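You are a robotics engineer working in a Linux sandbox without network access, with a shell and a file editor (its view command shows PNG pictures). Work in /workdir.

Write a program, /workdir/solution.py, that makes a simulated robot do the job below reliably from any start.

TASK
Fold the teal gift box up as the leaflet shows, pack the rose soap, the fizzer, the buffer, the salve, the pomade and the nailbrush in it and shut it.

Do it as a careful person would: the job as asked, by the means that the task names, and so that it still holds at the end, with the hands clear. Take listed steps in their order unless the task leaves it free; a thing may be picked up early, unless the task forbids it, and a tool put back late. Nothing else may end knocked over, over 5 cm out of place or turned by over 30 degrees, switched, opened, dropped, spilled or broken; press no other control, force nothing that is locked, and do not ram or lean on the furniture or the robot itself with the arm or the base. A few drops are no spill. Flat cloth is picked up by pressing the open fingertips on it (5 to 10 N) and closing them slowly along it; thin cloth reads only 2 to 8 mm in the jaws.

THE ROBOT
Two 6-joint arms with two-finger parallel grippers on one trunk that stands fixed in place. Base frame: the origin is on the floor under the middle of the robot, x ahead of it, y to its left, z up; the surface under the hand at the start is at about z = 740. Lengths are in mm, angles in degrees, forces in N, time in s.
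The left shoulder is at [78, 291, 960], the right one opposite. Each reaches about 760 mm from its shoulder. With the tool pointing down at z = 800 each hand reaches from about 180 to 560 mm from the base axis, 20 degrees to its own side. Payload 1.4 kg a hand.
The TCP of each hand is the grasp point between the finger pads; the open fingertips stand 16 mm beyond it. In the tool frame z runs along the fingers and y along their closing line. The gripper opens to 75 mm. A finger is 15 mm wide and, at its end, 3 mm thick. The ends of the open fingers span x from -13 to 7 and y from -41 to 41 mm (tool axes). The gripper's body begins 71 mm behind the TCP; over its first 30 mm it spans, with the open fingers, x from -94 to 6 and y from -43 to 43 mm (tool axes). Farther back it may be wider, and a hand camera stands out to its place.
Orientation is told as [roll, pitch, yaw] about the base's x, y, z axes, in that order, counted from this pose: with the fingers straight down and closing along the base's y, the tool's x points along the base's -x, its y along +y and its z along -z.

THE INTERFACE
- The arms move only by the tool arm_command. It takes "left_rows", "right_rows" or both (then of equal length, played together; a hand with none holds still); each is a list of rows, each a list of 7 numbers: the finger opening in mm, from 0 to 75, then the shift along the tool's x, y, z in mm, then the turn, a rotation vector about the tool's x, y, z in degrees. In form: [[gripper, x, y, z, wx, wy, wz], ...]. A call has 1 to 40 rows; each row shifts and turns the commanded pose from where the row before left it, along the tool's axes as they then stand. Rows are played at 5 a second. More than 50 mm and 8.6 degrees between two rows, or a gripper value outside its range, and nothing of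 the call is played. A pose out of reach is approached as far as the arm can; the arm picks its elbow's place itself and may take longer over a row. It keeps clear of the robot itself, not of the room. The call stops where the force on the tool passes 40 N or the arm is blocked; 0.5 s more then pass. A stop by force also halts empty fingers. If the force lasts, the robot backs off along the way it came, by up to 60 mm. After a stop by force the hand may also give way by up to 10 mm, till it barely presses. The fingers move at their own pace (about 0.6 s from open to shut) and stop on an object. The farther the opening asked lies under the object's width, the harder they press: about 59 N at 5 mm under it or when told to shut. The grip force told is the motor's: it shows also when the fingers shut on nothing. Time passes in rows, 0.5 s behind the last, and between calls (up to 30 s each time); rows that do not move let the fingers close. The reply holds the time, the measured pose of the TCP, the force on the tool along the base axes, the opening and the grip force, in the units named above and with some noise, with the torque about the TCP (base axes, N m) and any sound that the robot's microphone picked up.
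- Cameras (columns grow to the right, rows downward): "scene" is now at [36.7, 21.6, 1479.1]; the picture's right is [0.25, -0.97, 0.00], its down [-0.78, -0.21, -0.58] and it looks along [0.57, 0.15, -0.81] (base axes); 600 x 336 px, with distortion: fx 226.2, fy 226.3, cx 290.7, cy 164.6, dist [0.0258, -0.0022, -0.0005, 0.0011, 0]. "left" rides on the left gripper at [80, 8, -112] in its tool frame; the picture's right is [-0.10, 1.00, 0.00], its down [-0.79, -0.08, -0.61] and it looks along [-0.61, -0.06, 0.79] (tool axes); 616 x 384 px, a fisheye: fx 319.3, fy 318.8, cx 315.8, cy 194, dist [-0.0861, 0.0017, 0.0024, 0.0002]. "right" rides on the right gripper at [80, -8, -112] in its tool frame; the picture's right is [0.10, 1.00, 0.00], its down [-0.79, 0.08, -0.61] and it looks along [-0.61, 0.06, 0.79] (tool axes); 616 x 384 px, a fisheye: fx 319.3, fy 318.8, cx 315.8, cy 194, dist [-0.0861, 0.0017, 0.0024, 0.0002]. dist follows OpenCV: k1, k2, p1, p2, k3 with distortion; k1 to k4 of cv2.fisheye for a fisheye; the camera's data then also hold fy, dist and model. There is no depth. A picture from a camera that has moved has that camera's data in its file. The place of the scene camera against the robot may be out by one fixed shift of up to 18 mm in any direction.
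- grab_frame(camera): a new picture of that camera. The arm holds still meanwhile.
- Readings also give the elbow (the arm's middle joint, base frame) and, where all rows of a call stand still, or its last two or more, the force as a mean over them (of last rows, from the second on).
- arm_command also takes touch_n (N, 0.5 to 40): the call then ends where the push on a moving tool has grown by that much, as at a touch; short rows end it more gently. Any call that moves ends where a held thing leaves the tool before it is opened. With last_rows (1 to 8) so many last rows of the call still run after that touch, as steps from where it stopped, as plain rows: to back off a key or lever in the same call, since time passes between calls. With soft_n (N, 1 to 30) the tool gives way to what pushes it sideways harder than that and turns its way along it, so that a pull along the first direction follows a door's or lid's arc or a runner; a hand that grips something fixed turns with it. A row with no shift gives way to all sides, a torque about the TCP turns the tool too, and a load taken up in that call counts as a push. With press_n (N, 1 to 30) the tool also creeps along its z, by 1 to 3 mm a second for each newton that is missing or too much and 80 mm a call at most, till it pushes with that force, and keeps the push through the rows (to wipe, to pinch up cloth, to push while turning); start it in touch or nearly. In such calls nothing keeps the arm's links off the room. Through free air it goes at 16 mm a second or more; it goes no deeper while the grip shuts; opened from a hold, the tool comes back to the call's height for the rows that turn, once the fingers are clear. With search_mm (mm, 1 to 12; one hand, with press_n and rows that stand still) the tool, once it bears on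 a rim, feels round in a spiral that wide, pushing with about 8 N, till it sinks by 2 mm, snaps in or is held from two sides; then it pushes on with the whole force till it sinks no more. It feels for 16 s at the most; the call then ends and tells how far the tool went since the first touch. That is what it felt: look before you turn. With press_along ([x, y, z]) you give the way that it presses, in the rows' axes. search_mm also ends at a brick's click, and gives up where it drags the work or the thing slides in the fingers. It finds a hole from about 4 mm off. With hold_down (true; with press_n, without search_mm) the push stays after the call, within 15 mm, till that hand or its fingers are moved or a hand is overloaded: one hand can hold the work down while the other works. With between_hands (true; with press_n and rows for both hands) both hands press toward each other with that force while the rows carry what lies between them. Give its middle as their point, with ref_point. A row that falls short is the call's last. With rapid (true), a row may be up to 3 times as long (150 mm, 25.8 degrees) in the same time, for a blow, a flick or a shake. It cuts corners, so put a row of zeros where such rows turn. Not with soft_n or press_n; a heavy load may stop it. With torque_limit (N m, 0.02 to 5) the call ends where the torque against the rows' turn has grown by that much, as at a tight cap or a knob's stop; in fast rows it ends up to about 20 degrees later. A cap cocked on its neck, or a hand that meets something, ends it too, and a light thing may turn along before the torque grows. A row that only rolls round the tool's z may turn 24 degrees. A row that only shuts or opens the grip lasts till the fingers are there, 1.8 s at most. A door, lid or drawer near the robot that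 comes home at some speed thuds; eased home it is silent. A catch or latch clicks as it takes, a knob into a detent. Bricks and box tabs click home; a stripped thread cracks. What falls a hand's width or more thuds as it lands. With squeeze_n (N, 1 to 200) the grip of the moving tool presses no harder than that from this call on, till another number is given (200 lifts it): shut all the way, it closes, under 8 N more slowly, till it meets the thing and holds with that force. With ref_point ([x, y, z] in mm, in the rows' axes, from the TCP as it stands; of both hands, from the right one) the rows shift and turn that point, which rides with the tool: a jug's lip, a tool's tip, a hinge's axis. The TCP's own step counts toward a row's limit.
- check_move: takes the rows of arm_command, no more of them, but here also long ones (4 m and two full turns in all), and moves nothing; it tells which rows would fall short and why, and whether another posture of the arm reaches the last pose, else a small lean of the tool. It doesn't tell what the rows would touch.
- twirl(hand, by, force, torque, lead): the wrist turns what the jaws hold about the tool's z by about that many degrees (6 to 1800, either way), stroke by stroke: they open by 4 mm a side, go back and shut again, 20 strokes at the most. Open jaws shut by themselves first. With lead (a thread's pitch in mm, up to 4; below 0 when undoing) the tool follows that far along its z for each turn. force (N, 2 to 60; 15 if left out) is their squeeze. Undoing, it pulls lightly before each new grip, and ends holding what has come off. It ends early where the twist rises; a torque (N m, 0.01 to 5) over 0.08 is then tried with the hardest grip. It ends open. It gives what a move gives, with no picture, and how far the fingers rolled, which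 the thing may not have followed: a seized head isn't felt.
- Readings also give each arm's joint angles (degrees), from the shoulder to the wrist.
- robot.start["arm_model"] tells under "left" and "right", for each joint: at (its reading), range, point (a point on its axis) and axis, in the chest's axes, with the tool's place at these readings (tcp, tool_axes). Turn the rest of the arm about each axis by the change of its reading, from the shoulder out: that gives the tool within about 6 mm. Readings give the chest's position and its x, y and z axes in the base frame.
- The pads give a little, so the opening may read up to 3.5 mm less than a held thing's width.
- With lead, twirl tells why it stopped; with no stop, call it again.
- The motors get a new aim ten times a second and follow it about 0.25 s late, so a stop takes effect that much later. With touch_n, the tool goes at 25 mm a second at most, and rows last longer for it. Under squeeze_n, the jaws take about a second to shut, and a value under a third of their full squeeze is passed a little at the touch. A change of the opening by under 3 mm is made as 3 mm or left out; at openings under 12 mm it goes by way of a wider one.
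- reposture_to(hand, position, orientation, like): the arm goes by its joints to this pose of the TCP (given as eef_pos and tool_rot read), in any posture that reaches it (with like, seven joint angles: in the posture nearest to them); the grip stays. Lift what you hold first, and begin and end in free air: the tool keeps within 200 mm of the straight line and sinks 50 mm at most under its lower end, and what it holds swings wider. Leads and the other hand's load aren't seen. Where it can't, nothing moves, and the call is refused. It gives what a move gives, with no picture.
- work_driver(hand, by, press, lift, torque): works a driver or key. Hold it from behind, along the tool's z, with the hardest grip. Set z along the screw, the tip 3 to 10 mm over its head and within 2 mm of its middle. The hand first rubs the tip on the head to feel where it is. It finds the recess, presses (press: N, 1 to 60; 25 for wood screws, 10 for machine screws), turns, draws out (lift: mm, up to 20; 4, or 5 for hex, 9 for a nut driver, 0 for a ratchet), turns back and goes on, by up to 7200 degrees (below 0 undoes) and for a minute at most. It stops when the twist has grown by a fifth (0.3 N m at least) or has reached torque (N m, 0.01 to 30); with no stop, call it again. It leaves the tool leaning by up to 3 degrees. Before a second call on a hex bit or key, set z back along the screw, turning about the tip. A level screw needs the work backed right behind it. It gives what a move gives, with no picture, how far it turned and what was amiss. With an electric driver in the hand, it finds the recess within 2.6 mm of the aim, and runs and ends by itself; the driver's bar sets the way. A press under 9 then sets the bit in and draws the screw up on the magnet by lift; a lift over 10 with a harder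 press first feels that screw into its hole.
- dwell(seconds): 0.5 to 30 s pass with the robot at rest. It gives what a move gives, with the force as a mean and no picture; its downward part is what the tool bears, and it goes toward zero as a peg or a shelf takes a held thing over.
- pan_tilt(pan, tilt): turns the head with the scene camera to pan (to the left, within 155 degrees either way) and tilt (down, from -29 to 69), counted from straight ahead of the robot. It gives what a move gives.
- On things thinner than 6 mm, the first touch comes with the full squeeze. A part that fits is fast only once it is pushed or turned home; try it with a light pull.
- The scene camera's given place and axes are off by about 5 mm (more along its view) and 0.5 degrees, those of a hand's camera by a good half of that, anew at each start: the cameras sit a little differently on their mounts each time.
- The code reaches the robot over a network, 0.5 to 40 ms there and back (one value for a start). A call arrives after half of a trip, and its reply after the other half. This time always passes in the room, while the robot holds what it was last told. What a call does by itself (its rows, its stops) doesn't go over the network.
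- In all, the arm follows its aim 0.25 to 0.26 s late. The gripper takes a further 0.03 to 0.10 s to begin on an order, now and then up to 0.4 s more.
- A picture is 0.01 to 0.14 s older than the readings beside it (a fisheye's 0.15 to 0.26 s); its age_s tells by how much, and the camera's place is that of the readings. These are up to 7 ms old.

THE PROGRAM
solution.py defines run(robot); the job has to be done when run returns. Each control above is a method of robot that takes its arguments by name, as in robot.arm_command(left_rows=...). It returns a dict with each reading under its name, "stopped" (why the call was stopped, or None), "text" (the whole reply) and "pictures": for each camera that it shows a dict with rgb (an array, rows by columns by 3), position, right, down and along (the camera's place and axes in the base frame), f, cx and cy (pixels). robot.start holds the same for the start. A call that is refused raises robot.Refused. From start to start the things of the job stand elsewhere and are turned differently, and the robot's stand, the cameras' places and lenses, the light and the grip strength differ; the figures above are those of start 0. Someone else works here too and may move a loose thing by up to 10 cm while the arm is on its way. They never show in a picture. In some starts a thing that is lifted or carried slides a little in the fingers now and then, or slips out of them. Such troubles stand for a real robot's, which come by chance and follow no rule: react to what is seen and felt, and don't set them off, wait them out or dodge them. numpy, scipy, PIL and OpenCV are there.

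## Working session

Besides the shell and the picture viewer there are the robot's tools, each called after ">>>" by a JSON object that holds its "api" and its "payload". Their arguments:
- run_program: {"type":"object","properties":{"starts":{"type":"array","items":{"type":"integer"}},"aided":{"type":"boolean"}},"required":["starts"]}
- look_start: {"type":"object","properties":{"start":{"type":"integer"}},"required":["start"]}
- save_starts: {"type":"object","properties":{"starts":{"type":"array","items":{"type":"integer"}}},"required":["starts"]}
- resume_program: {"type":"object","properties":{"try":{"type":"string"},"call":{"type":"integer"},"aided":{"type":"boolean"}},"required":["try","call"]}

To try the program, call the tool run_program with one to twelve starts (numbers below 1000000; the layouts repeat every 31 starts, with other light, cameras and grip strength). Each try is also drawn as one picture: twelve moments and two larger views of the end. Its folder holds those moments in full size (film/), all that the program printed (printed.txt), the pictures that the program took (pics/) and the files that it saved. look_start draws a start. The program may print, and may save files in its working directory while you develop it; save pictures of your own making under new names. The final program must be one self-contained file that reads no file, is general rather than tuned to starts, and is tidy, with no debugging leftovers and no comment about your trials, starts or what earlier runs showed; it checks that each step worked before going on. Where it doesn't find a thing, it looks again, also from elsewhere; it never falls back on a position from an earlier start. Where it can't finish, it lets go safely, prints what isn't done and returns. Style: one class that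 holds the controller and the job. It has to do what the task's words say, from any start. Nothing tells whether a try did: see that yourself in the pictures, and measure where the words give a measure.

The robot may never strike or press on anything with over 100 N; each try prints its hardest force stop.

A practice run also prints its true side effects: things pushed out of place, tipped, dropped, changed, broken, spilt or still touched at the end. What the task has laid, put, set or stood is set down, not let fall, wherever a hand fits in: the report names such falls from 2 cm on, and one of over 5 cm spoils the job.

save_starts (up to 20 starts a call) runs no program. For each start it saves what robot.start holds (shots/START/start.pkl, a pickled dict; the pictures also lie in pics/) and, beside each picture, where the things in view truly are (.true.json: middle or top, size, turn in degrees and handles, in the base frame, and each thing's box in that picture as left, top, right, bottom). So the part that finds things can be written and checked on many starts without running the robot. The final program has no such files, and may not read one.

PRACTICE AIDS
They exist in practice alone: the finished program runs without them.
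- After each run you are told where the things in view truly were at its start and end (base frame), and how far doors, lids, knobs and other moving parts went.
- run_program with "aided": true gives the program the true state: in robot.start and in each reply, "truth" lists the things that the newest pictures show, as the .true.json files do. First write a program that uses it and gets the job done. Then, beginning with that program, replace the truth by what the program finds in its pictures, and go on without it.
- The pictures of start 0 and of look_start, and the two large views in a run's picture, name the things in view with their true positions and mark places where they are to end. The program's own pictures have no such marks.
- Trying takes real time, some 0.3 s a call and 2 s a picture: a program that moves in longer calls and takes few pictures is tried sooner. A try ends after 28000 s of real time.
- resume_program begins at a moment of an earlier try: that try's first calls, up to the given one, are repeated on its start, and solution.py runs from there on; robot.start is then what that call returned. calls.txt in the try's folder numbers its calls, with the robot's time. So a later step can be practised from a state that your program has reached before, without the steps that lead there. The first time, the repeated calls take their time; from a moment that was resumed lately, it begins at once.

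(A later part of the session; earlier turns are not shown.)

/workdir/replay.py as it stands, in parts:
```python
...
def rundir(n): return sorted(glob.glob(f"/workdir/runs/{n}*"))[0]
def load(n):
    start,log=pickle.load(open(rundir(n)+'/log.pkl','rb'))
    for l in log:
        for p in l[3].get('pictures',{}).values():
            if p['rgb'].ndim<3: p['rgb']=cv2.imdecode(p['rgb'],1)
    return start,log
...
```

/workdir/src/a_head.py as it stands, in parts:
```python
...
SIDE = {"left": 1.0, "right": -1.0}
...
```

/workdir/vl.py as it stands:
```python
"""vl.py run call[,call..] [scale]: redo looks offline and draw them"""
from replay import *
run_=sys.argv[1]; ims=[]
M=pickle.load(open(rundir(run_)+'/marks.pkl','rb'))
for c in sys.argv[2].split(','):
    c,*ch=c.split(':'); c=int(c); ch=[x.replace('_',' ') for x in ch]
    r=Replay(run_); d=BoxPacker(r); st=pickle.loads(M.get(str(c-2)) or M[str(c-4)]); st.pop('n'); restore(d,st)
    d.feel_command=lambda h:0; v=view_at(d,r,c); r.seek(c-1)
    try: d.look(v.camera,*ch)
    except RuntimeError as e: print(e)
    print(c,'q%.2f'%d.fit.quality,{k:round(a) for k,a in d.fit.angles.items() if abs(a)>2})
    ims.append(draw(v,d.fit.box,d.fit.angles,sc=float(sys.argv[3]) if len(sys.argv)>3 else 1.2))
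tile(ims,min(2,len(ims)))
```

View /workdir/v/a.png

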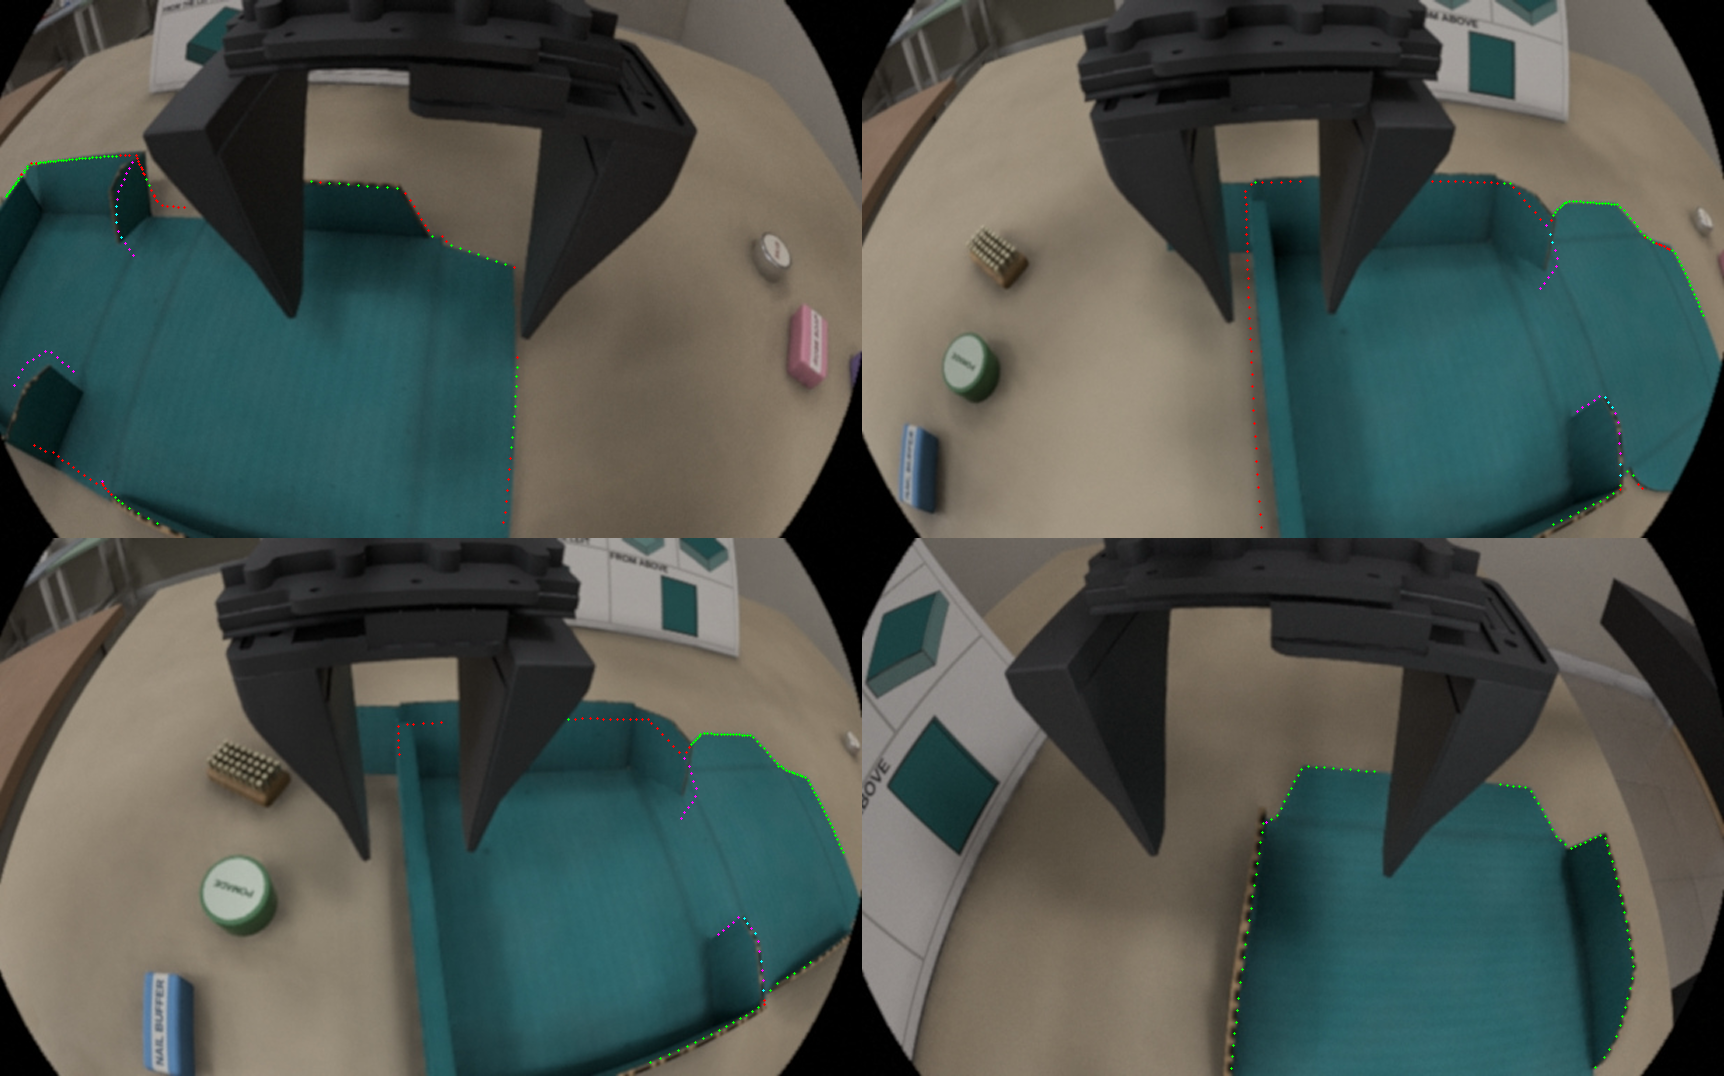

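```bash
cd /workdir && sed -n 13,190p runs/088_start5/trace.txt | cut -c1-330
```

```text
== far_wall 213 F428,-57/1 look 220 l q0.99 box=433,-56,y-179,t0
 look 223 r q0.98 
 F376,38/-0 look 236 l q0.98 far wall~0(0) box=382,38,y180,t0
[2 g52 f13 e1 -0 2 6][15 g51 f10 e-1 -1 0 19][30 g36 f0 e-4 -2 -3 8] look 249 l q0.99 far wall~8(0) 
[2 g48 f9 e4 3 1 14][15 g46 f8 e2 2 -1 26][30 g45 f9 e4 2 -0 42][45 g45 f8 e4 3 1 56][58 g44 f11 e3 2 0 70] look 262 l q0.99 far wall~33(0) box=382,40,y-180,t0 near wall=33
[2 g23 f3 e-5 1 2 67][15 g23 f1 e-7 -0 0 79][30 g22 f0 e-6 -0 0 94][45 g22 f0 e-8 -1 -3 108][58 g21 f0 e-7 -2 -2 121] look 274 l q0.99 far wall~61(0) box=388,38,y180,t0 near wall=62
[-1 g58 f2 e-5 1 2 71][3 g53 f0 e-1 2 2 82][8 g53 f0 e-0 2 2 87][14 g50 f0 e-4 1 1 96][21 g49 f0 e-3 1 1 101][28 g46 f0 e-3 0 0 109][35 g46 f0 e-1 1 1 114][42 g40 f0 e-4 -1 -4 122][46 g25 f2 e-0 0 -4 138 -6 -6][46 g22 f3 e6 1 0 140 -10 -10][46 g22 f2 e6 1 0 ] look 290 l q0.98 far wall~76(0) box=388,38,y180,t0 near wall=76 near f
[-1 g64 f0 e-0 0 2 ][3 g55 f0 e1 0 2 81][8 g55 f0 e1 0 2 86][14 g55 f0 e-1 -1 1 91][21 g52 f0 e-1 -2 0 100][28 g51 f0 e1 -2 1 105][35 g48 f0 e-2 -3 -1 113][42 g42 f0 e-2 -2 -2 122][46 g28 f8 e-4 -3 -5 141 -10 -10][46 g24 f17 e-2 -1 -2 146 -24 -24]LL[46 g23 f3 e-11 -4 -2 149 -39 -39][46 g25 f0 e-9 -4 -1 146 -31 -31] look 314 l q0

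== near_wall 314 F383,33/-0 look 324 l q0.86 
 look 327 r q0.95 
 F421,42/0 look 341 l q0.89 near wall~-1(85) box=427,43,y-180,t0
[2 g50 f14 e-4 -4 1 6][15 g49 f11 e-5 -4 1 19][30 g45 f15 e-7 -5 1 33][42 g44 f12 e-8 -4 3 45] look 352 l q0.89 near wall~18(85) box=427,43,y-180,t0 far wall=18
[2 g45 f15 e-1 -4 1 22][15 g44 f13 e-2 -4 1 35][30 g43 f11 e-1 -4 1 53][42 g41 f13 e-1 -1 2 68] look 363 l q0.90 near wall~32(85) far wall=33
[2 g24 f2 e2 -3 1 63][15 g23 f0 e-1 -3 1 76][30 g23 f0 e-1 -4 1 91][42 g23 f0 e-0 -3 2 103] look 374 l q0.89 near wall~51(85) box=423,43,y-179,t0 far wall=52
[-1 g60 f2 e1 -3 2 56][3 g45 f0 e0 -3 1 79][8 g45 f0 e-4 -3 1 84][14 g45 f0 e-4 -3 1 90][21 g42 f0 e-3 -3 1 98][28 g41 f0 e-5 -3 2 104][35 g38 f0 e-4 -3 1 112][38 g24 f0 e-2 -3 -1 132][38 g19 f5 e-9 -3 3 137 -4 -4][38 g19 f4 e-9 -3 3 ] look 389 l q0.83 near wall~73(85) far wall=72 far front ear=-1 far back ear=-1
[-1 g57 f1 e2 -4 1 ][3 g57 f0 e-3 -4 0 78][8 g57 f0 e-3 -4 0 83][14 g53 f0 e-2 -4 -0 92][21 g53 f0 e-5 -3 0 98][28 g49 f0 e-3 -4 -1 106][34 g35 f0 e-1 -3 -2 126][34 g27 f4 e-7 -4 1 138 -6 -6][34 g27 f4 e-8 -4 1 ] look 403 l q0.89 near wall~76(85) box=421,42,y-179,t0 far wall=76 far front ear=-0 far back ear=-0

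== ears 403 F416,41/0@408q0.77 look 412 l q0.86 
 look 415 r q0.93 
 F373,8/-0@425q0.80 . 426 hold r at -0 201 75 e -0 1 -3 F -0 -0 -2 g0/0 f0 box=378,9,y180,t0
 look 428 r q0.88 
 . 429 hold r at 0 201 4 e 0 1 1 F -0 -0 -17 g0/0 f0 
 . 430 fold_ear l at 78 -116 73 e -0 1 1 F 0 0 -0 g60/60 f0 
 look 432 l q0.93 far front ear~120(-0) 
 . 433 fold_ear l at -89 -106 73 e -1 0 0 F -0 1 -3 g60/60 f0 
 look 435 l q0.78 near front ear~4(-20) 
 . 436 fold_ear l at -104 -116 49 e -3 -0 0 F -0 1 -4 g70/70 f0 
L . 438 grip l at -97 -115 48 e 4 1 -0 F -1 1 -3 g5/5 f3 box=373,9,y-179,t0 far front ear=14 far wall=87
 . 440 fold_ear147 l at -85 -45 51 e -2 2 -0 F 0 -0 -3 g5/5 f2 far front ear=146 far wall=82
 . 441 fold_ear75 l at -69 -88 99 e -1 -0 0 F 1 -1 4 g50/50 f0 far front ear=76 far wall=76
 look 445 l q0.85 near front ear~77(-20) 
 . 446 withdraw l at -62 -88 99 e -0 -1 -0 F 0 0 1 g50/50 f0 
 . 447 withdraw r at 1 200 73 e 1 -0 -2 F 0 -0 5 g0/0 f0 
 . 451 hold l at 4 -157 96 e -2 0 -1 F -0 0 -3 g0/0 f13 
 look 453 l q0.92 
 . 454 hold l at -3 -159 5 e -3 1 2 F -0 0 -16 g0/0 f12 
 . 455 fold_ear r at 78 116 72 e -0 -0 0 F 0 -0 0 g60/60 f0 
 look 457 r q0.87 far back ear~3(-0) 
 . 458 fold_ear r at 100 118 49 e 2 2 0 F -0 1 -2 g70/70 f0 
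L . 460 grip r at 93 119 46 e -5 3 -3 F 1 0 -2 g5/5 f2 near back ear=15
 . 462 fold_ear147 r at 81 47 50 e 1 1 -1 F -0 -0 1 g5/5 f1 near back ear=147 near wall=84
 . 463 fold_ear75 r at 64 89 93 e -1 1 -4 F 0 -0 4 g50/50 f0 near back ear=76
 look 467 r q0.85 far back ear~76(-0) 
 . 468 fold_ear r at -85 111 91 e -1 -0 -0 F 0 -1 -1 g60/60 f0 
 look 470 r q0.88 near back ear~-0(76) 
 . 471 fold_ear r at -106 116 48 e -2 0 -1 F -0 -1 -4 g70/70 f0 
L . 473 grip r at -101 114 47 e 3 -2 -2 F -1 -0 -2 g6/5 f1 box=366,8,y179,t0 far back ear=15 far wall=87
 . 475 fold_ear147 r at -85 43 50 e -1 -3 -1 F 0 0 -2 g5/5 f2 far back ear=144 far wall=86
L . 477 fold_ear75 r at -68 88 99 e -0 -0 -0 F 1 0 4 g50/50 f0 far back ear=78 far wall=76
 look 481 r q0.86 near back ear~78(76) 
 . 482 withdraw l at -0 -159 73 e 0 1 -2 F 0 -0 5 g0/0 f13 
 . 483 withdraw r at -57 88 99 e 0 0 -1 F -0 0 1 g50/50 f0 

== inner 486 F360,7/-1@489q0.83 look 493 l q0.83 
 look 496 r q0.94 
 F392,12/0 look 510 l q0.82 box=397,13,y-180,t0
 look 513 r q0.94 
 F375,9/-0 look 526 l q0.87 inner wall~-0(0) box=381,10,y180,t0
[2 g49 f12 e-3 -3 1 5][15 g49 f10 e-3 -3 1 12 7][30 g48 f15 e-4 -3 1 24 11][45 g47 f9 e-4 -3 1 40][58 g42 f13 e-4 -6 1 57 3] look 538 l q0.84 inner wall~25(26) box=381,12,y180,t0 inner wall=26 rim=-0
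[2 g40 f16 e-4 2 1 31][15 g39 f12 e-3 2 0 44][30 g30 f4 e-3 6 -1 73 4]L[45 g24 f0 e-4 4 -1 96 7][58 g23 f0 e-4 3 1 107 10] look 553 l q0.78 inner wall~57(55) box=390,13,y-177,t0 inner wall=55 rim=1

== front 554 . 555 hold r at 20 31 79 e 0 1 1 F 0 -1 -1 g0/0 f7 
 look 559 r q0.87 
 . 560 hold r at 16 34 2 e -4 4 -1 F -0 -0 -21 g0/0 f7 
 . 561 raise_front_wall l at 42 -115 108 e -0 -0 -0 F 0 2 -1 g75/75 f0 
 look 563 l q0.79 front wall~1(0) 
 . 564 raise_front_wall l at 42 -151 7 e 0 0 0 F -0 1 -2 g75/75 f0 
 . 565 raise_front_wall l at 40 -150 4 e -2 -3 2 F -0 2 -7 g75/75 f0 
 . 566 raise_front_wall l at 43 -135 4 e 1 -4 2 F -0 6 -5 g75/75 f1 front wall=4
 . 567 raise_front_wall l at 42 -113 42 e 0 -4 -4 F -1 4 1 g75/75 f1 front wall=52 near front ear=-22
 . 568 raise_front_wall l at 41 -144 9 e -1 -0 0 F 0 0 0 g75/75 f0 front wall=23 near front ear=-21 near wall=82
 . 569 raise_front_wall l at 38 -94 34 e -4 -11 -5 F 0 7 -1 g75/75 f1 front wall=69 near front ear=-25 near wall=79
 . 570 roll_in l at 40 -92 34 e -2 -8 -7 F 0 6 -0 g54/48 f16 inner wall=94 front wall=64
 . 571 roll_in l at 40 -50 64 e -2 -4 -3 F -0 1 -3 g53/47 f15 front wall=71
 . 573 roll_in l at 40 -46 60 e -2 1 1 F -0 0 -6 g52/47 f15 inner wall=95 rim=3 front wall=75 near wall=76
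 . 575 roll_in l at 41 -46 56 e -1 1 1 F -0 0 -7 g51/45 f15 inner wall=97
 . 577 roll_in l at 40 -51 48 e -2 -1 -1 F -0 0 -7 g51/41 f17 front wall=72 near wall=79
 . 579 roll_in l at 40 -51 45 e -2 3 -3 F -0 -1 -7 g51/36 f18 rim=6 front wall=74
 . 581 roll_in l at 40 -55 40 e -2 1 -8 F -0 -1 -6 g50/34 f16 inner wall=103 front wall=73
 . 583 roll_in l at 40 -56 39 e -2 1 -9 F -0 -1 -6 g50/32 f16 rim=8
 . 585 roll_in l at 40 -57 38 e -2 1 -10 F -0 -1 -7 g50/32 f16 inner wall=105
 . 587 roll_in l at 41 -58 38 e -1 0 -10 F -0 -1 -8 g50/32 f16 inner wall=106
 . 589 roll_in l at 41 -60 37 e -1 -2 -11 F -0 -0 -9 g50/32 f16 front wall=71
 . 591 roll_in l at 41 -65 35 e -1 -5 -13 F -0 -0 -10 g50/31 f16 inner wall=112 front wall=67
 . 593 roll_in l at 41 -65 35 e -1 -5 -13 F -0 -0 -11 g50/31 f16 
 . 595 roll_in l at 41 -64 35 e -1 -5 -13 F -0 -0 -11 g50/31 f17 
 . 597 roll_in l at 41 -65 35 e -1 -5 -13 F -0 -0 -12 g50/30 f16 
 . 599 roll_in l at 41 -65 35 e -1 -5 -13 F -0 -0 -13 g50/30 f16 
 . 601 roll_in l at 41 -65 35 e -1 -5 -13 F -0 -0 -14 g50/30 f16 
 . 603 roll_in l at 41 -64 35 e -1 -5 -13 F -0 -0 -15 g50/30 f16 
 . 605 roll_in l at 41 -65 35 e -1 -5 -13 F -0 -0 -15 g50/30 f16 
 . 607 roll_in l at 41 -65 35 e -1 -5 -13 F -0 -0 -15 g50/30 f16 
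 . 609 roll_in l at 41 -65 35 e -1 -5 -13 F -0 -0 -15 g50/30 f17 
 . 611 roll_in l at 41 -65 35 e -1 -5 -13 F -0 -0 -15 g50/30 f17 
 . 613 roll_in l at 41 -65 35 e -1 -5 -13 F -0 -0 -15 g50/30 f16 
 . 615 roll_in l at 41 -65 35 e -1 -5 -13 F -0 -0 -15 g50/30 f16 
 . 617 roll_in l at 41 -65 35 e -1 -5 -13 F -0 -0 -15 g50/30 f16 
 . 619 roll_in l at 41 -65 35 e -1 -5 -13 F -0 -0 -15 g50/30 f16 
 . 621 roll_in l at 41 -65 35 e -1 -5 -13 F -0 -0 -15 g50/30 f16 
 . 623 roll_in l at 41 -64 35 e -1 -5 -13 F -0 -0 -15 g50/30 f16 
 . 625 roll_in l at 41 -64 35 e -1 -5 -13 F -0 -0 -15 g50/30 f17 
 . 627 roll_in l at 41 -64 35 e -1 -5 -13 F -0 -0 -15 g50/30 f16 
 . 629 roll_in l at 41 -64 35 e -1 -5 -13 F -0 -0 -15 g50/30 f16 
 . 631 roll_in l at 41 -64 35 e -1 -5 -13 F -0 -0 -15 g50/30 f16 
 . 633 roll_in l at 41 -64 35 e -1 -5 -13 F -0 -0 -15 g50/30 f16 
 . 635 roll_in l at 41 -64 35 e -1 -5 -13 F -0 -0 -15 g50/30 f16 
 . 637 roll_in l at 41 -64 35 e -1 -5 -13 F -0 -0 -15 g50/30 f16 
 . 639 roll_in l at 41 -64 35 e -1 -5 -13 F -0 -0 -15 g50/30 f17 
 . 641 roll_in l at 41 -64 35 e -1 -5 -13 F -0 -0 -15 g50/30 f17 
 . 643 roll_in l at 41 -64 35 e -1 -5 -13 F -0 -0 -15 g50/30 f16 
Could not front: the inner wall does not go down

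 MISHAP 644 the inner wall does not go down [('fold_front', 1440), ('roll_in', 1387)]
 . 645 release l at 41 -63 35 e 0 1 0 F -0 -0 0 g50/30 f16 
 . 646 release l at 41 -78 34 e 0 -3 -1 F 0 1 1 g70/70 f0 inner wall=67 front wall=50 rim=1 near front ear=-21
 . 647 release l at 41 -81 64 e -0 -2 -1 F 0 0 3 g70/70 f0 front wall=41
 . 648 release r at 17 33 3 e 1 -0 0 F -0 0 0 g0/0 f7 
 . 649 release r at 16 53 60 e -1 1 0 F 0 1 3 g0/0 f7 
 F387,12/2@653q0.81 . 654 hold r at 20 30 80 e -0 -0 2 F -0 -1 -0 g0/0 f7 
 look 656 r q0.87 
 . 657 hold r at 17 33 5 e -3 3 2 F -0 -1 -23 g0/0 f7 
 . 658 raise_front_wall l at 40 -143 82 e -2 -0 -2 F 0 1 -0 g75/75 f0 
 look 660 l q0.89 front wall~44(41) 
 . 661 raise_front_wall l at 41 -152 10 e -1 -1 3 F 0 2 -4 g75/75 f0 rim=5 inner wall=98 front wall=48
 . 662 raise_front_wall l at 41 -144 9 e -1 -1 -0 F 0 0 0 g75/75 f0 inner wall=83 front wall=52
 . 663 raise_front_wall l at 41 -92 36 e -1 -9 -4 F -0 7 -1 g75/75 f0 inner wall=67 rim=1 front wall=72 near front ear=-24 near wall=78
 . 664 roll_in l at 41 -86 38 e -1 -2 -3 F -1 4 -1 g48/48 f1 rim=3 inner wall=79 front wall=81 near wall=73
 . 665 roll_in l at 42 -48 70 e -0 -2 3 F -0 2 -6 g48/47 f1 front wall=84
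 . 667 roll_in l at 42 -48 68 e -0 -1 4 F -0 1 -7 g48/47 f1 rim=4 inner wall=81
 . 669 roll_in l at 41 -47 67 e -0 -1 4 F -0 1 -8 g48/47 f1 inner wall=83
 . 671 roll_in l at 42 -47 65 e 0 -1 4 F -0 2 -9 g48/47 f1 inner wall=85
 . 673 roll_in l at 41 -47 63 e -1 -0 4 F -0 1 -10 g48/47 f2 inner wall=86
 . 675 roll_in l at 41 -47 61 e -0 -0 4 F -0 1 -11 g48/46 f1 inner wall=89 rim=6
 . 677 roll_in l at 42 -46 58 e -0 1 3 F -0 1 -12 g45/45 f2 inner wall=94
 . 679 roll_in l at 42 -47 55 e -0 1 3 F -0 1 -13 g45/44 f1 inner wall=95
 . 681 roll_in l at 41 -49 36 e -1 1 -13 F -1 -2 -8 g42/41 f1 inner wall=118 rim=12
L . 684 roll_in l at 41 -56 27 e -1 4 -21 F -0 -2 -4 g30/30 f1 inner wall=136 front wall=89 rim=9 near wall=71
 . 686 roll_in l at 43 -54 16 e 1 4 3 F -0 -1 -0 g30/31 f2 inner wall=139 front wall=90 near wall=69
 . 687 roll_in l at 42 -83 16 e -0 -0 3 F -1 1 -2 g21/20 f16 inner wall=134 rim=27
L . 689 roll_in l at 43 -85 15 e 1 -2 2 F 0 0 -0 g14/14 f3 inner wall=125 rim=47 near wall=67 box=392,12,y-178,t1
 . 690 roll_in l at 44 -85 15 e 2 -2 2 F 0 0 -0 g9/9 f13 rim=54 near front ear=-23
 . 691 roll_in l at 44 -84 14 e 2 -1 1 F 0 0 -0 g8/5 f33 rim=56
 . 692 grip l at 44 -84 15 e 2 -1 2 F 0 0 0 g8/0 f40 inner wall=123
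 . 694 lock_tabs r at 20 32 85 e 0 1 -6 F -0 1 6 g0/0 f7 box=394,13,y-178,t1 rim=58 near front ear=-19 near wall=65 far front ear=90
 . 695 lock_tabs r at -69 -64 66 e 1 2 -8 F -0 0 2 g0/0 f6 inner wall=122 far wall=90
 look 699 r q0.93 
 . 700 lock_tabs r at -70 -78 65 e 0 -0 1 F -0 -1 -1 g0/0 f7 
 . 701 lock_tabs r at -67 -81 58 e 3 -3 6 F -1 -1 -7 g0/0 f7 box=396,14,y-178,t1 near front ear=-18
 . 702 grip l at 48 -85 14 e 6 -2 1 F -0 0 0 g8/0 f41 
 . 703 lock_tabs r at -67 -82 58 e 3 -4 6 F -0 -2 -17 g0/0 f6 
 . 705 grip l at 48 -83 14 e 6 -0 1 F -0 -0 -0 g13/13 f0 inner wall=114 rim=61
 . 706 lock_tabs r at -67 -82 58 e 3 -4 6 F -1 -1 -2 g0/0 f7 inner wall=116 rim=59
 . 707 lock_tabs r at -71 -78 63 e -1 0 -1 F -0 0 1 g0/0 f7 inner wall=118 rim=56
 . 708 lock_tabs r at -70 -78 65 e 0 -0 1 F 0 -0 0 g0/0 f7 
 . 709 lock_tabs r at -70 -78 56 e -0 0 4 F -0 -2 -8 g0/0 f7 
 . 710 grip l at 47 -86 14 e 5 -2 1 F -0 0 -0 g9/0 f6 inner wall=121 rim=58 near front ear=-16 near wall=63
 . 711 lock_tabs r at -72 -77 54 e -2 1 3 F -0 -3 -22 g0/0 f6 inner wall=119 rim=60
 . 713 grip l at 48 -85 14 e 6 -2 1 F -0 0 -0 g13/13 f1 box=396,16,y-178,t1 inner wall=110 rim=65
 . 714 grip l at 48 -85 14 e 6 -2 1 F -0 0 -0 g9/0 f6 rim=70 near front ear=-13
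 . 715 lock_tabs r at -72 -77 52 e -2 1 0 F -0 -3 -25 g0/0 f7 
  !! 717 heard: click, click
 . 717 grip l at 48 -86 13 e 6 -3 0 F -0 0 -0 g13/13 f0 inner wall=98 rim=81
 . 718 lock_tabs r at -70 -78 54 e -0 0 2 F -0 -2 -3 g0/0 f7 
 . 719 lock_tabs r at -60 -19 109 e 0 0 -1 F -0 1 3 g0/0 f7 near front ear=-16
 . 720 grip l at 48 -85 14 e 6 -2 1 F -0 0 0 g40/40 f0 
 . 722 lock_tabs l at 22 -82 81 e 1 -2 -4 F 0 0 -0 g40/40 f0 
 . 723 square_rim l at 1 -82 76 e 1 -4 -4 F 0 0 1 g0/0 f25 
 look 727 l q0.61 
 . 728 square_rim l at -0 -79 58 e -0 -1 -2 F 0 0 1 g0/0 f26 
 . 729 square_rim l at 1 -77 60 e 1 0 -0 F 0 -0 2 g0/0 f25 
 . 730 square_rim l at -0 -79 49 e -0 -1 -1 F -0 1 -6 g0/0 f26 near front ear=-13
 . 731 square_rim l at -0 -78 47 e -0 -0 -3 F -0 0 -16 g0/0 f26 near front ear=-10
 . 732 square_rim l at 0 -77 47 e 0 1 -3 F -0 0 -23 g0/0 f26 box=396,14,y-179,t0
 . 733 square_rim l at -1 -78 46 e -1 -1 -4 F -0 -0 -28 g0/0 f25 rim=85 inner wall=96
 . 734 square_rim l at -2 -79 42 e -2 -1 -8 F -1 -0 -30 g0/0 f25 rim=89 inner wall=92
 . 735 square_rim l at 0 -77 73 e 0 0 -0 F 0 -0 2 g0/0 f25 box=394,15,y-179,t1 near front ear=-14
```

```bash
cd /workdir && python3 vl.py 088_start5 432:far_front_ear,314:far_wall,457:far_back_ear,412 1.4
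```

```text
432 q0.92 {'near wall': 75, 'far wall': 84, 'far front ear': 116}
314 q0.90 {'far wall': 84, 'far front ear': 17}
457 q0.88 {'near wall': 77, 'near front ear': 76, 'far wall': 84, 'far front ear': 120, 'far back ear': 4}
412 q0.87 {'near wall': 76, 'far wall': 84, 'far front ear': 19}
```

View /workdir/v/a.png

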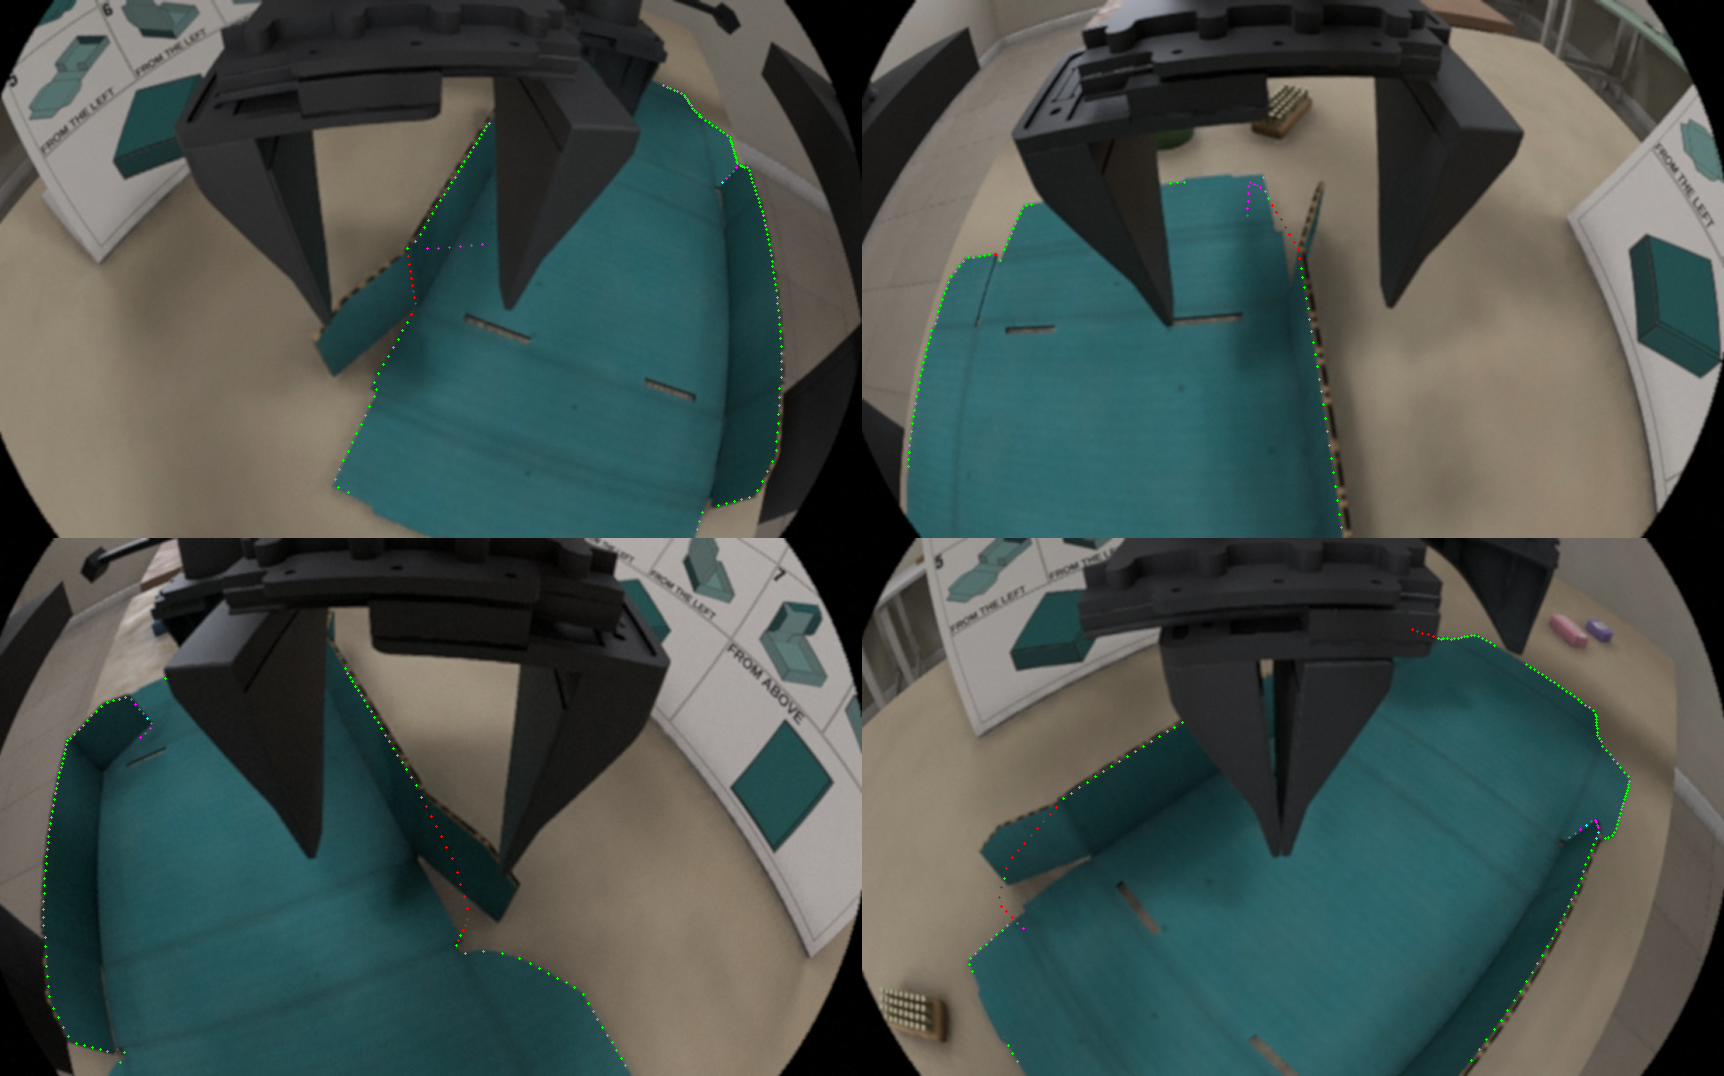

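```bash
cd /workdir && sed -n 14,62p runs/088_start13/trace.txt | cut -c1-480; echo; sed -n 29,86p runs/088_start29/trace.txt | grep -v release | cut -c1-480
```

```text
 look 214 l q0.94 
 F370,-34/2 look 228 r q0.96 box=369,-42,y2,t0
 look 231 l q0.93 
 F376,-39/0 look 244 r q0.98 far wall~1(0) box=376,-47,y1,t0
[2 g52 f14 e2 0 4 6][15 g52 f10 e-0 -1 2 20][30 g36 f0 e-3 -3 -1 7] look 254 r q0.97 far wall~8(7) box=378,-47,y1,t0
[2 g50 f14 e3 1 3 13][15 g49 f11 e0 -0 2 27][30 g45 f11 e3 -2 2 38][45 g45 f10 e2 -2 -0 53][58 g45 f9 e2 -2 1 66] look 267 r q0.98 far wall~31(31) box=376,-47,y0,t0 far wall=31
[2 g23 f4 e-3 1 4 66][15 g22 f1 e-5 -1 2 79][30 g22 f0 e-4 -2 3 94][45 g23 f0 e-4 -3 0 106][58 g23 f0 e-4 -3 1 118] look 279 r q0.99 far wall~60(61) box=382,-47,y1,t0 far wall=61
[-1 g58 f2 e-6 0 4 70][3 g50 f1 e-1 -0 4 84][8 g50 f0 e-1 -0 3 89][14 g50 f0 e-3 -2 2 94][21 g50 f0 e-2 -3 2 100][28 g46 f0 e-2 -4 2 108][35 g43 f0 e-3 -5 -1 116][42 g39 f0 e-2 -5 -0 123][46 g25 f0 e-1 -4 -3 137 -4 -4]L  !! 292 stops so far: 1, the hardest at 40 N | stopped in row 6 (right hand): the force on the tool passed its limit at 40 N (the readings are from after the stop); the commanded pose is now the measured one
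[46 g23 f1 e0 0 0 130 -0 -0]Could not far_wall: stopped in row 6 (right hand): the force on the tool passed its limit at 40 N (the readings are from after the stop); the commanded pose is now the measured one

 MISHAP 292 stopped in row 6 (right hand): the force on the tool passed its limit at 40 N (the reading [('fold_side_wall', 1278), ('fold', 1265), ('pinch', 1212), ('bend_over', 1246)]
 . 293 release l at -88 543 256 e 0 -0 0 F -0 -0 -0 g0/0 f0 box=366,-48,y-1,t0
 . 294 release l at -91 540 284 e -0 -1 -1 F -0 -0 2 g0/0 f0 
 . 295 release r at 58 -44 17 e 0 -0 0 F 0 0 -0 g23/22 f1 
 . 296 release r at 53 -43 8 e 3 2 -0 F -5 -4 8 g70/70 f0 box=368,-46,y-1,t0 far wall=75
 . 297 release r at 47 -55 44 e -6 -2 -10 F -7 -5 10 g70/70 f0 box=345,-57,y-1,t0
 F346,-49/-1 F346,-49/-1 look 312 r q0.92 
 look 315 l q0.94 
 F381,-38/-1 look 328 r q0.98 far wall~76(75) box=380,-46,y-1,t0
[-1 g64 f0 e-0 3 3 ][3 g54 f0 e1 2 3 80][8 g54 f0 e2 2 3 85][14 g54 f0 e2 2 3 90][21 g51 f0 e2 2 2 99][28 g51 f0 e3 0 3 104][35 g47 f0 e1 -0 1 111][42 g43 f0 e2 -1 2 118][46 g28 f0 e1 -2 -1 136 -2 -2][46 g23 f2 e7 -0 2 139 -10 -10][46 g26 f0 e8 -0 3 137 -7 -7] look 346 r q0.98 far wall~80(78) box=382,-46,y-1,t0 far wall=78 far front ear=-0 far back ear=-0

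== near_wall 346 F382,-38/-1 look 354 r q0.96 
 look 357 l q0.96 
 F419,-40/-1 look 371 r q0.94 box=417,-48,y-1,t0
 look 374 l q0.98 
 F411,-39/0 look 387 r q1.00 near wall~0(0) box=410,-47,y1,t0
[2 g53 f14 e-1 -1 3 6][15 g52 f11 e-3 0 3 19][30 g45 f10 e-6 -0 2 34][45 g45 f8 e-8 1 5 48][46 g45 f10 e-8 1 5 ] look 401 r q1.00 near wall~21(21) box=410,-49,y1,t0 near wall=21
  !! 408 stops so far: 2, the hardest at 40 N | stopped (right hand): the force on the tool passed its limit at 40 N (the readings are from after the stop); the commanded pose is now the measured one
[2 g30 f10 e1 1 12 35][15 g28 f6 e21 4 14 44][30 g28 f7 e31 6 15 54][42 g28 f9 e34 7 17 65] look 415 r q1.00 near wall~30(30) box=460,-42,y2,t0 near wall=30
[2 g30 f11 e-11 -3 12 32][15 g26 f9 e5 -2 15 44][30 g26 f7 e28 1 18 53][34 g26 f8 e29 1 19 56] look 429 r q0.99 near wall~31(30) box=513,-36,y3,t0 near wall=30
[2 g35 f10 e-10 -0 10 29][15 g30 f12 e-2 1 13 44][22 g25 f10 e16 2 18 50] look 442 r q0.96 near wall~30(30) box=554,-37,y-3,t0 near wall=30
[2 g23 f6 e1 7 9 60]L[14 g22 f0 e-2 8 4 76] look 457 r q0.94 near wall~37(37) box=553,-39,y-3,t0 near wall=37
Could not near_wall: the near wall is out of reach

 MISHAP 457 the near wall is out of reach [('fold_side_wall', 1278), ('fold', 1258), ('plan_pinch', 1195)]
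 . 458 release l at -164 541 253 e 0 0 -0 F -0 -0 0 g0/0 f0 
 . 459 release l at -166 538 281 e 0 -1 -1 F -0 -0 1 g0/0 f0 
 . 460 release r at -56 -32 70 e -0 1 0 F -0 -0 -0 g74/75 f0 
 . 461 release r at -91 -34 98 e 1 -0 -2 F -0 0 3 g74/75 f0 
 F553,-30/-3 F553,-30/-3 look 474 r q0.93 far front ear=3
 look 477 l q0.85 
 F415,-35/0 look 491 r q0.99 near wall~36(37) box=414,-44,y0,t0
[-1 g63 f3 e0 -3 3 40][3 g46 f2 e1 -3 2 66][8 g37 f0 e-4 -2 2 82][14 g34 f0 e-4 -2 2 91][21 g34 f0 e-5 -2 2 98][28 g34 f0 e-4 -2 3 104][35 g30 f0 e-3 -2 2 112][38 g20 f0 e-2 -2 1 127][38 g22 f0 e-4 -1 3 124] look 505 r q1.00 near wall~63(65) near wall=65
[-1 g57 f1 e4 -4 3 74][3 g54 f0 e-2 -4 2 82][8 g53 f0 e-2 -3 2 87][14 g53 f0 e-2 -3 2 92][21 g50 f0 e-2 -2 2 101][28 g50 f0 e-3 -2 3 106][34 g39 f0 e1 -2 -0 121][34 g26 f5 e-6 -3 2 138 -6 -6][34 g26 f4 e-8 -2 3 -8 -8] look 519 r q0.99 near wall~72(73) box=412,-43,y0,t0 near wall=73 near front ear=-0 near back ear=-0

== ears 519 F413,-35/0@524q0.83 look 528 r q0.96 far front ear=1
 look 531 l q0.95 
 F370,-6/2 . 542 hold l at -0 200 78 e -0 -0 0 F -0 0 -4 g0/0 f0 box=369,-14,y2,t0
 look 544 l q0.98 


== near_wall 362 F356,-28/1 look 373 r q0.89 
 look 376 l q0.95 
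 F420,-42/-1 look 390 r q0.86 box=407,-42,y-1,t0
 look 393 l q0.93 
 F406,-40/-0 look 407 r q0.99 near wall~-1(0) box=394,-41,y0,t0
[2 g48 f13 e-5 -3 -1 6][15 g47 f11 e-6 -4 -2 18][30 g46 f11 e-6 -4 -1 33][45 g44 f14 e-6 -5 -1 47][58 g44 f14 e5 3 -0 57] look 419 r q0.98 near wall~24(25) box=397,-34,y0,t0 near wall=25
[2 g42 f16 e0 -1 -2 30][15 g41 f13 e1 -1 -2 45][30 g38 f12 e2 -2 -3 65]L[45 g26 f0 e7 -1 -5 101]  !! 430 stops so far: 1, the hardest at 40 N | stopped in row 3 (right hand): the force on the tool passed its limit at 40 N (the readings are from after the stop); the commanded pose is now the measured one
[58 g27 f1 e0 0 0 103]Could not near_wall: stopped in row 3 (right hand): the force on the tool passed its limit at 40 N (the readings are from after the stop); the commanded pose is now the measured one

 MISHAP 430 stopped in row 3 (right hand): the force on the tool passed its limit at 40 N (the reading [('fold_side_wall', 1278), ('fold', 1265), ('pinch', 1212), ('pry', 1233)]
 F409,-34/-0 F409,-34/-0 look 451 r q0.99 near wall~58(60) 
[-1 g60 f3 e2 -3 -1 65][3 g49 f0 e-1 -3 -1 81][8 g49 f0 e-3 -3 -1 86][14 g49 f0 e-3 -4 -1 91][21 g49 f0 e-3 -4 -1 97][28 g45 f0 e-2 -4 -2 105][35 g42 f0 e-2 -4 -1 114][42 g38 f0 e-2 -4 -1 121][46 g22 f3 e-2 -4 -4 137 -4 -4]L[46 g20 f0 e-6 -3 -1 136 -4 -4][46 g20 f0 e-6 -3 -1 ]  !! 466 stops so far: 2, the hardest at 55 N | stopped in row 2 (right hand): the force on the tool passed its limit at 55 N (the readings are from after the stop); the commanded pose is now the measure
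Could not near_wall: stopped in row 2 (right hand): the force on the tool passed its limit at 55 N (the readings are from after the stop); the commanded pose is now the measured one

 MISHAP 466 stopped in row 2 (right hand): the force on the tool passed its limit at 55 N (the reading [('fold_side_wall', 1278), ('fold', 1265), ('pinch', 1218)]
 F463,-13/1 F463,-13/1 look 486 r q0.87 
 look 489 l q0.89 
 F398,-47/-0@499q0.82 look 503 r q0.84 box=387,-46,y0,t0
 look 506 l q0.90 
 F417,-36/0 look 520 r q0.99 near wall~76(77) box=404,-37,y0,t0
[-1 g58 f1 e0 -5 -1 ][3 g55 f0 e-2 -4 -1 81][8 g54 f0 e-2 -5 -1 86][14 g54 f0 e-3 -5 -1 91][21 g54 f0 e-3 -5 -1 96][28 g50 f0 e-1 -6 -2 105][35 g47 f0 e-3 -6 -1 113][42 g43 f0 e-2 -6 -0 120][46 g28 f0 e2 -6 -4 138 -6 -6]  !! 532 stops so far: 3, the hardest at 55 N | stopped in row 2 (right hand): the force on the tool passed its limit at 40 N (the readings are from after the stop); the commanded pose is now the measured one
[46 g23 f2 e0 0 0 -11 -11]Could not near_wall: stopped in row 2 (right hand): the force on the tool passed its limit at 40 N (the readings are from after the stop); the commanded pose is now the measured one

 MISHAP 532 stopped in row 2 (right hand): the force on the tool passed its limit at 40 N (the reading [('fold_side_wall', 1278), ('fold', 1265), ('pinch', 1212), ('bend_over', 1246)]
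 F427,-32/0@545q0.83 F427,-32/0@548q0.84 look 552 r q0.79 
 look 555 l q0.79 
 F398,-46/-1@565q0.83 look 569 r q0.81 box=387,-46,y-1,t0
 look 572 l q0.81 
 F415,-38/-0@582q0.84 look 586 r q0.99 near wall~80(80) box=402,-38,y0,t0
[-1 g58 f0 e2 -1 -1 ][3 g55 f1 e1 -0 -1 83][8 g54 f0 e1 -1 -1 88][14 g54 f0 e0 -1 -1 93][21 g51 f0 e1 -1 -2 102][28 g51 f0 e0 -2 -1 107][35 g47 f0 e2 -2 -2 114][42 g43 f0 e1 -2 -0 121][46 g28 f0 e4 -2 -4 138 -10 -10]  !! 600 stops so far: 4, the hardest at 55 N | stopped in row 2 (right hand): the force on the tool passed its limit at 40 N (the readings are from after the stop); the commanded pose is now the measured one
[46 g23 f1 e0 0 0 -12 -12]Could not near_wall: stopped in row 2 (right hand): the force on the tool passed its limit at 40 N (the readings are from after the stop); the commanded pose is now the measured one

 MISHAP 600 stopped in row 2 (right hand): the force on the tool passed its limit at 40 N (the reading [('fold_side_wall', 1278), ('fold', 1265), ('pinch', 1212), ('bend_over', 1246)]
 F420,-34/-0 F420,-34/-0 look 620 r q0.67 
 look 623 l q0.92 
 F406,-44/0@633q0.84 look 637 r q1.00 near wall~81(82) box=393,-44,y0,t0
[-1 g57 f0 e1 -0 -1 ][3 g57 f0 e-1 -0 -1 ][8 g54 f0 e1 -0 -1 88][14 g54 f0 e-1 -1 -2 93][21 g54 f0 e-1 -1 -1 98][28 g50 f0 e1 -2 -2 107][35 g46 f0 e-0 -2 -1 115][42 g42 f0 e0 -1 -1 122][46 g28 f1 e2 -1 -4 140 -11 -11][46 g23 f3 e-3 -2 -1 143 -19 -19][46 g23 f2 e-3 -2 -1 ] look 654 r q1.00 near wall~83(83) box=396,-44,y1,t0 near wall=83 near front ear=-5 near back ear=-5
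```

```bash
cd /workdir && cat > fs.py <<'E'
"""fs.py run from to : force readings per call"""
from replay import *
start,log=pickle.load(open(rundir(sys.argv[1])+'/log.pkl','rb'))
for rng in sys.argv[2:]:
    a,b=map(int,rng.split('-'))
    for n,k,args,o in log:
        if a<=n<=b:
            hs=[h for h in SIDE if h+'_rows' in args] or [max(SIDE,key=lambda h:np.linalg.norm(o[h+'_force']))]
            print(n,k[:3],*['%s rows%d F%s |%.0f| g%.1f/%s f%.0f'%(h[0],len(args.get(h+'_rows',[])),np.round(o[h+'_force']),np.linalg.norm(o[h+'_force']),o[h+'_opening'],'%.0f'%args[h+'_rows'][-1][0] if h+'_rows' in args else '',o[h+'_finger_force']) for h in hs],(o['stopped'] or '')[:70])
    print()
E
python3 fs.py 088_start13 280-293 402-409; python3 fs.py 088_start29 420-431 460-467 528-533; python3 fs.py 088_start16 258-265;  python3 fs.py 088_start27 405-413; python3 fs.py 088_start18 818-823
```

```text
280 arm r rows7 F[2. 0. 2.] |3| g75.0/75 f0 
281 arm r rows13 F[-2. -1. 24.] |24| g75.0/75 f0 
282 arm r rows1 F[-3. -1. 22.] |22| g58.3/57 f2 
283 arm r rows3 F[ 2. -0. 21.] |21| g50.2/51 f1 
284 arm r rows3 F[ 2. -1. 20.] |20| g50.0/51 f0 
285 arm r rows4 F[ 1.  1. 20.] |20| g50.0/50 f0 
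286 arm r rows4 F[ 0.  1. 22.] |22| g49.8/48 f0 
287 arm r rows4 F[ 0.  1. 23.] |23| g46.4/46 f0 
288 arm r rows4 F[-2.  0. 24.] |24| g42.6/43 f0 
289 arm r rows4 F[-3. -1. 27.] |27| g38.8/40 f0 
290 arm r rows3 F[-1.  0. 21.] |21| g25.3/25 f0 
291 arm r rows2 F[ 0. -0.  2.] |2| g23.6/22 f1 stopped in row 2 (right hand): the held thing left the tool; the comma
292 arm l rows6 F[ 0. -0. -1.] |1| g0.0/0 f0 r rows6 F[-0. -0.  3.] |3| g22.8/22 f1 stopped in row 6 (right hand): the force on the tool passed its limit 
293 arm l rows1 F[1. 0. 1.] |1| g0.0/0 f0 

402 arm r rows9 F[ 1. -0.  2.] |2| g62.9/61 f0 
403 arm r rows1 F[-1. -2.  2.] |3| g62.9/61 f0 
404 arm r rows1 F[-2. -2.  2.] |4| g62.9/61 f0 
405 arm r rows1 F[-1. -1. -2.] |2| g62.9/61 f0 
406 arm r rows13 F[-1. -1. 24.] |24| g62.9/61 f0 
407 arm r rows1 F[-3.  0. 25.] |25| g47.1/26 f11 
408 dwe r rows0 F[1. 0. 2.] |2| g41.4/ f2 stopped (right hand): the force on the tool passed its limit at 40 N (
409 arm r rows2 F[-1.  2.  4.] |5| g30.2/26 f10 

420 arm r rows8 F[ 1. -1.  2.] |2| g59.9/60 f0 
421 arm r rows1 F[-0. -1. -2.] |2| g59.9/60 f0 
422 arm r rows13 F[ 0.  1. 22.] |22| g60.0/60 f1 
423 arm r rows1 F[ 0. -2. 20.] |20| g47.3/25 f1 
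424 dwe r rows0 F[-2. -1. 23.] |23| g41.7/ f21 
425 arm r rows2 F[-2. -1. 19.] |19| g41.7/25 f16 
426 arm r rows6 F[-3.  1. 20.] |20| g41.1/25 f13 
427 arm r rows8 F[-2.  1. 19.] |19| g37.7/25 f12 
428 arm r rows8 F[0. 0. 2.] |3| g27.0/25 f2 stopped in row 8 (right hand): the held thing left the tool; the comma
429 arm l rows3 F[3. 2. 1.] |4| g0.0/0 f0 r rows3 F[ 3.  3. 22.] |23| g25.6/25 f0 
430 arm r rows7 F[6. 3. 4.] |7| g26.6/25 f1 stopped in row 3 (right hand): the force on the tool passed its limit 
431 arm l rows1 F[ 0. -0. -0.] |1| g0.0/0 f0 

460 arm r rows4 F[-4. -0. 20.] |21| g41.5/42 f0 
461 arm r rows4 F[-5. -0. 20.] |21| g37.6/39 f0 
462 arm r rows3 F[-2. -0. 21.] |21| g22.5/24 f3 
463 arm r rows2 F[-1.  2.  2.] |3| g19.6/21 f2 stopped in row 2 (right hand): the held thing left the tool; the comma
464 arm l rows3 F[-1. -2. -1.] |3| g0.0/0 f0 r rows3 F[-19.  -8.  27.] |34| g19.6/21 f0 
465 arm r rows1 F[-20.  -9.  26.] |34| g19.6/21 f0 
466 arm r rows22 F[0. 2. 2.] |3| g29.0/75 f1 stopped in row 2 (right hand): the force on the tool passed its limit 
467 arm l rows1 F[1. 0. 0.] |1| g0.0/0 f0 

528 arm r rows4 F[-4. -1. 19.] |20| g50.4/50 f0 
529 arm r rows4 F[-4. -0. 20.] |20| g46.6/47 f0 
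530 arm r rows4 F[-0.  2. 18.] |18| g42.7/43 f0 
531 arm r rows3 F[-15.  -8.  22.] |28| g27.8/29 f0 
532 arm r rows2 F[3. 2. 1.] |4| g23.0/24 f2 stopped in row 2 (right hand): the force on the tool passed its limit 
533 arm l rows1 F[ 0. -0. -1.] |1| g0.0/0 f0 

405 arm r rows23 F[3. 2. 0.] |3| g75.0/75 f0 
406 dwe r rows0 F[ 3.  3. -0.] |4| g75.0/ f0 
818 arm l rows4 F[-1. -2. 19.] |19| g35.1/34 f0 
819 arm l rows4 F[-5. -2. 20.] |20| g31.2/32 f0 
820 arm l rows3 F[-5. -0. 19.] |20| g17.2/17 f0 
821 arm l rows3 F[-11.   0.  20.] |23| g8.2/4 f54 
822 arm l rows1 F[ 2. -1.  2.] |2| g8.6/4 f15 stopped in row 1 (left hand): the force on the tool passed its limit a
823 arm r rows1 F[ 0. -1.  0.] |1| g30.0/30 f0 
Traceback (most recent call last):
  File "/workdir/fs.py", line 8, in <module>
    hs=[h for h in SIDE if h+'_rows' in args] or [max(SIDE,key=lambda h:np.linalg.norm(o[h+'_force']))]
                                                  ~~~^^^^^^^^^^^^^^^^^^^^^^^^^^^^^^^^^^^^^^^^^^^^^^^^^
  File "/workdir/fs.py", line 8, in <lambda>
    hs=[h for h in SIDE if h+'_rows' in args] or [max(SIDE,key=lambda h:np.linalg.norm(o[h+'_force']))]
                                                                                       ~^^^^^^^^^^^^
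KeyError: 'left_force'
Traceback (most recent call last):
  File "/workdir/fs.py", line 8, in <module>
    hs=[h for h in SIDE if h+'_rows' in args] or [max(SIDE,key=lambda h:np.linalg.norm(o[h+'_force']))]
                                                  ~~~^^^^^^^^^^^^^^^^^^^^^^^^^^^^^^^^^^^^^^^^^^^^^^^^^
  File "/workdir/fs.py", line 8, in <lambda>
    hs=[h for h in SIDE if h+'_rows' in args] or [max(SIDE,key=lambda h:np.linalg.norm(o[h+'_force']))]
                                                                                       ~^^^^^^^^^^^^
KeyError: 'left_force'
```

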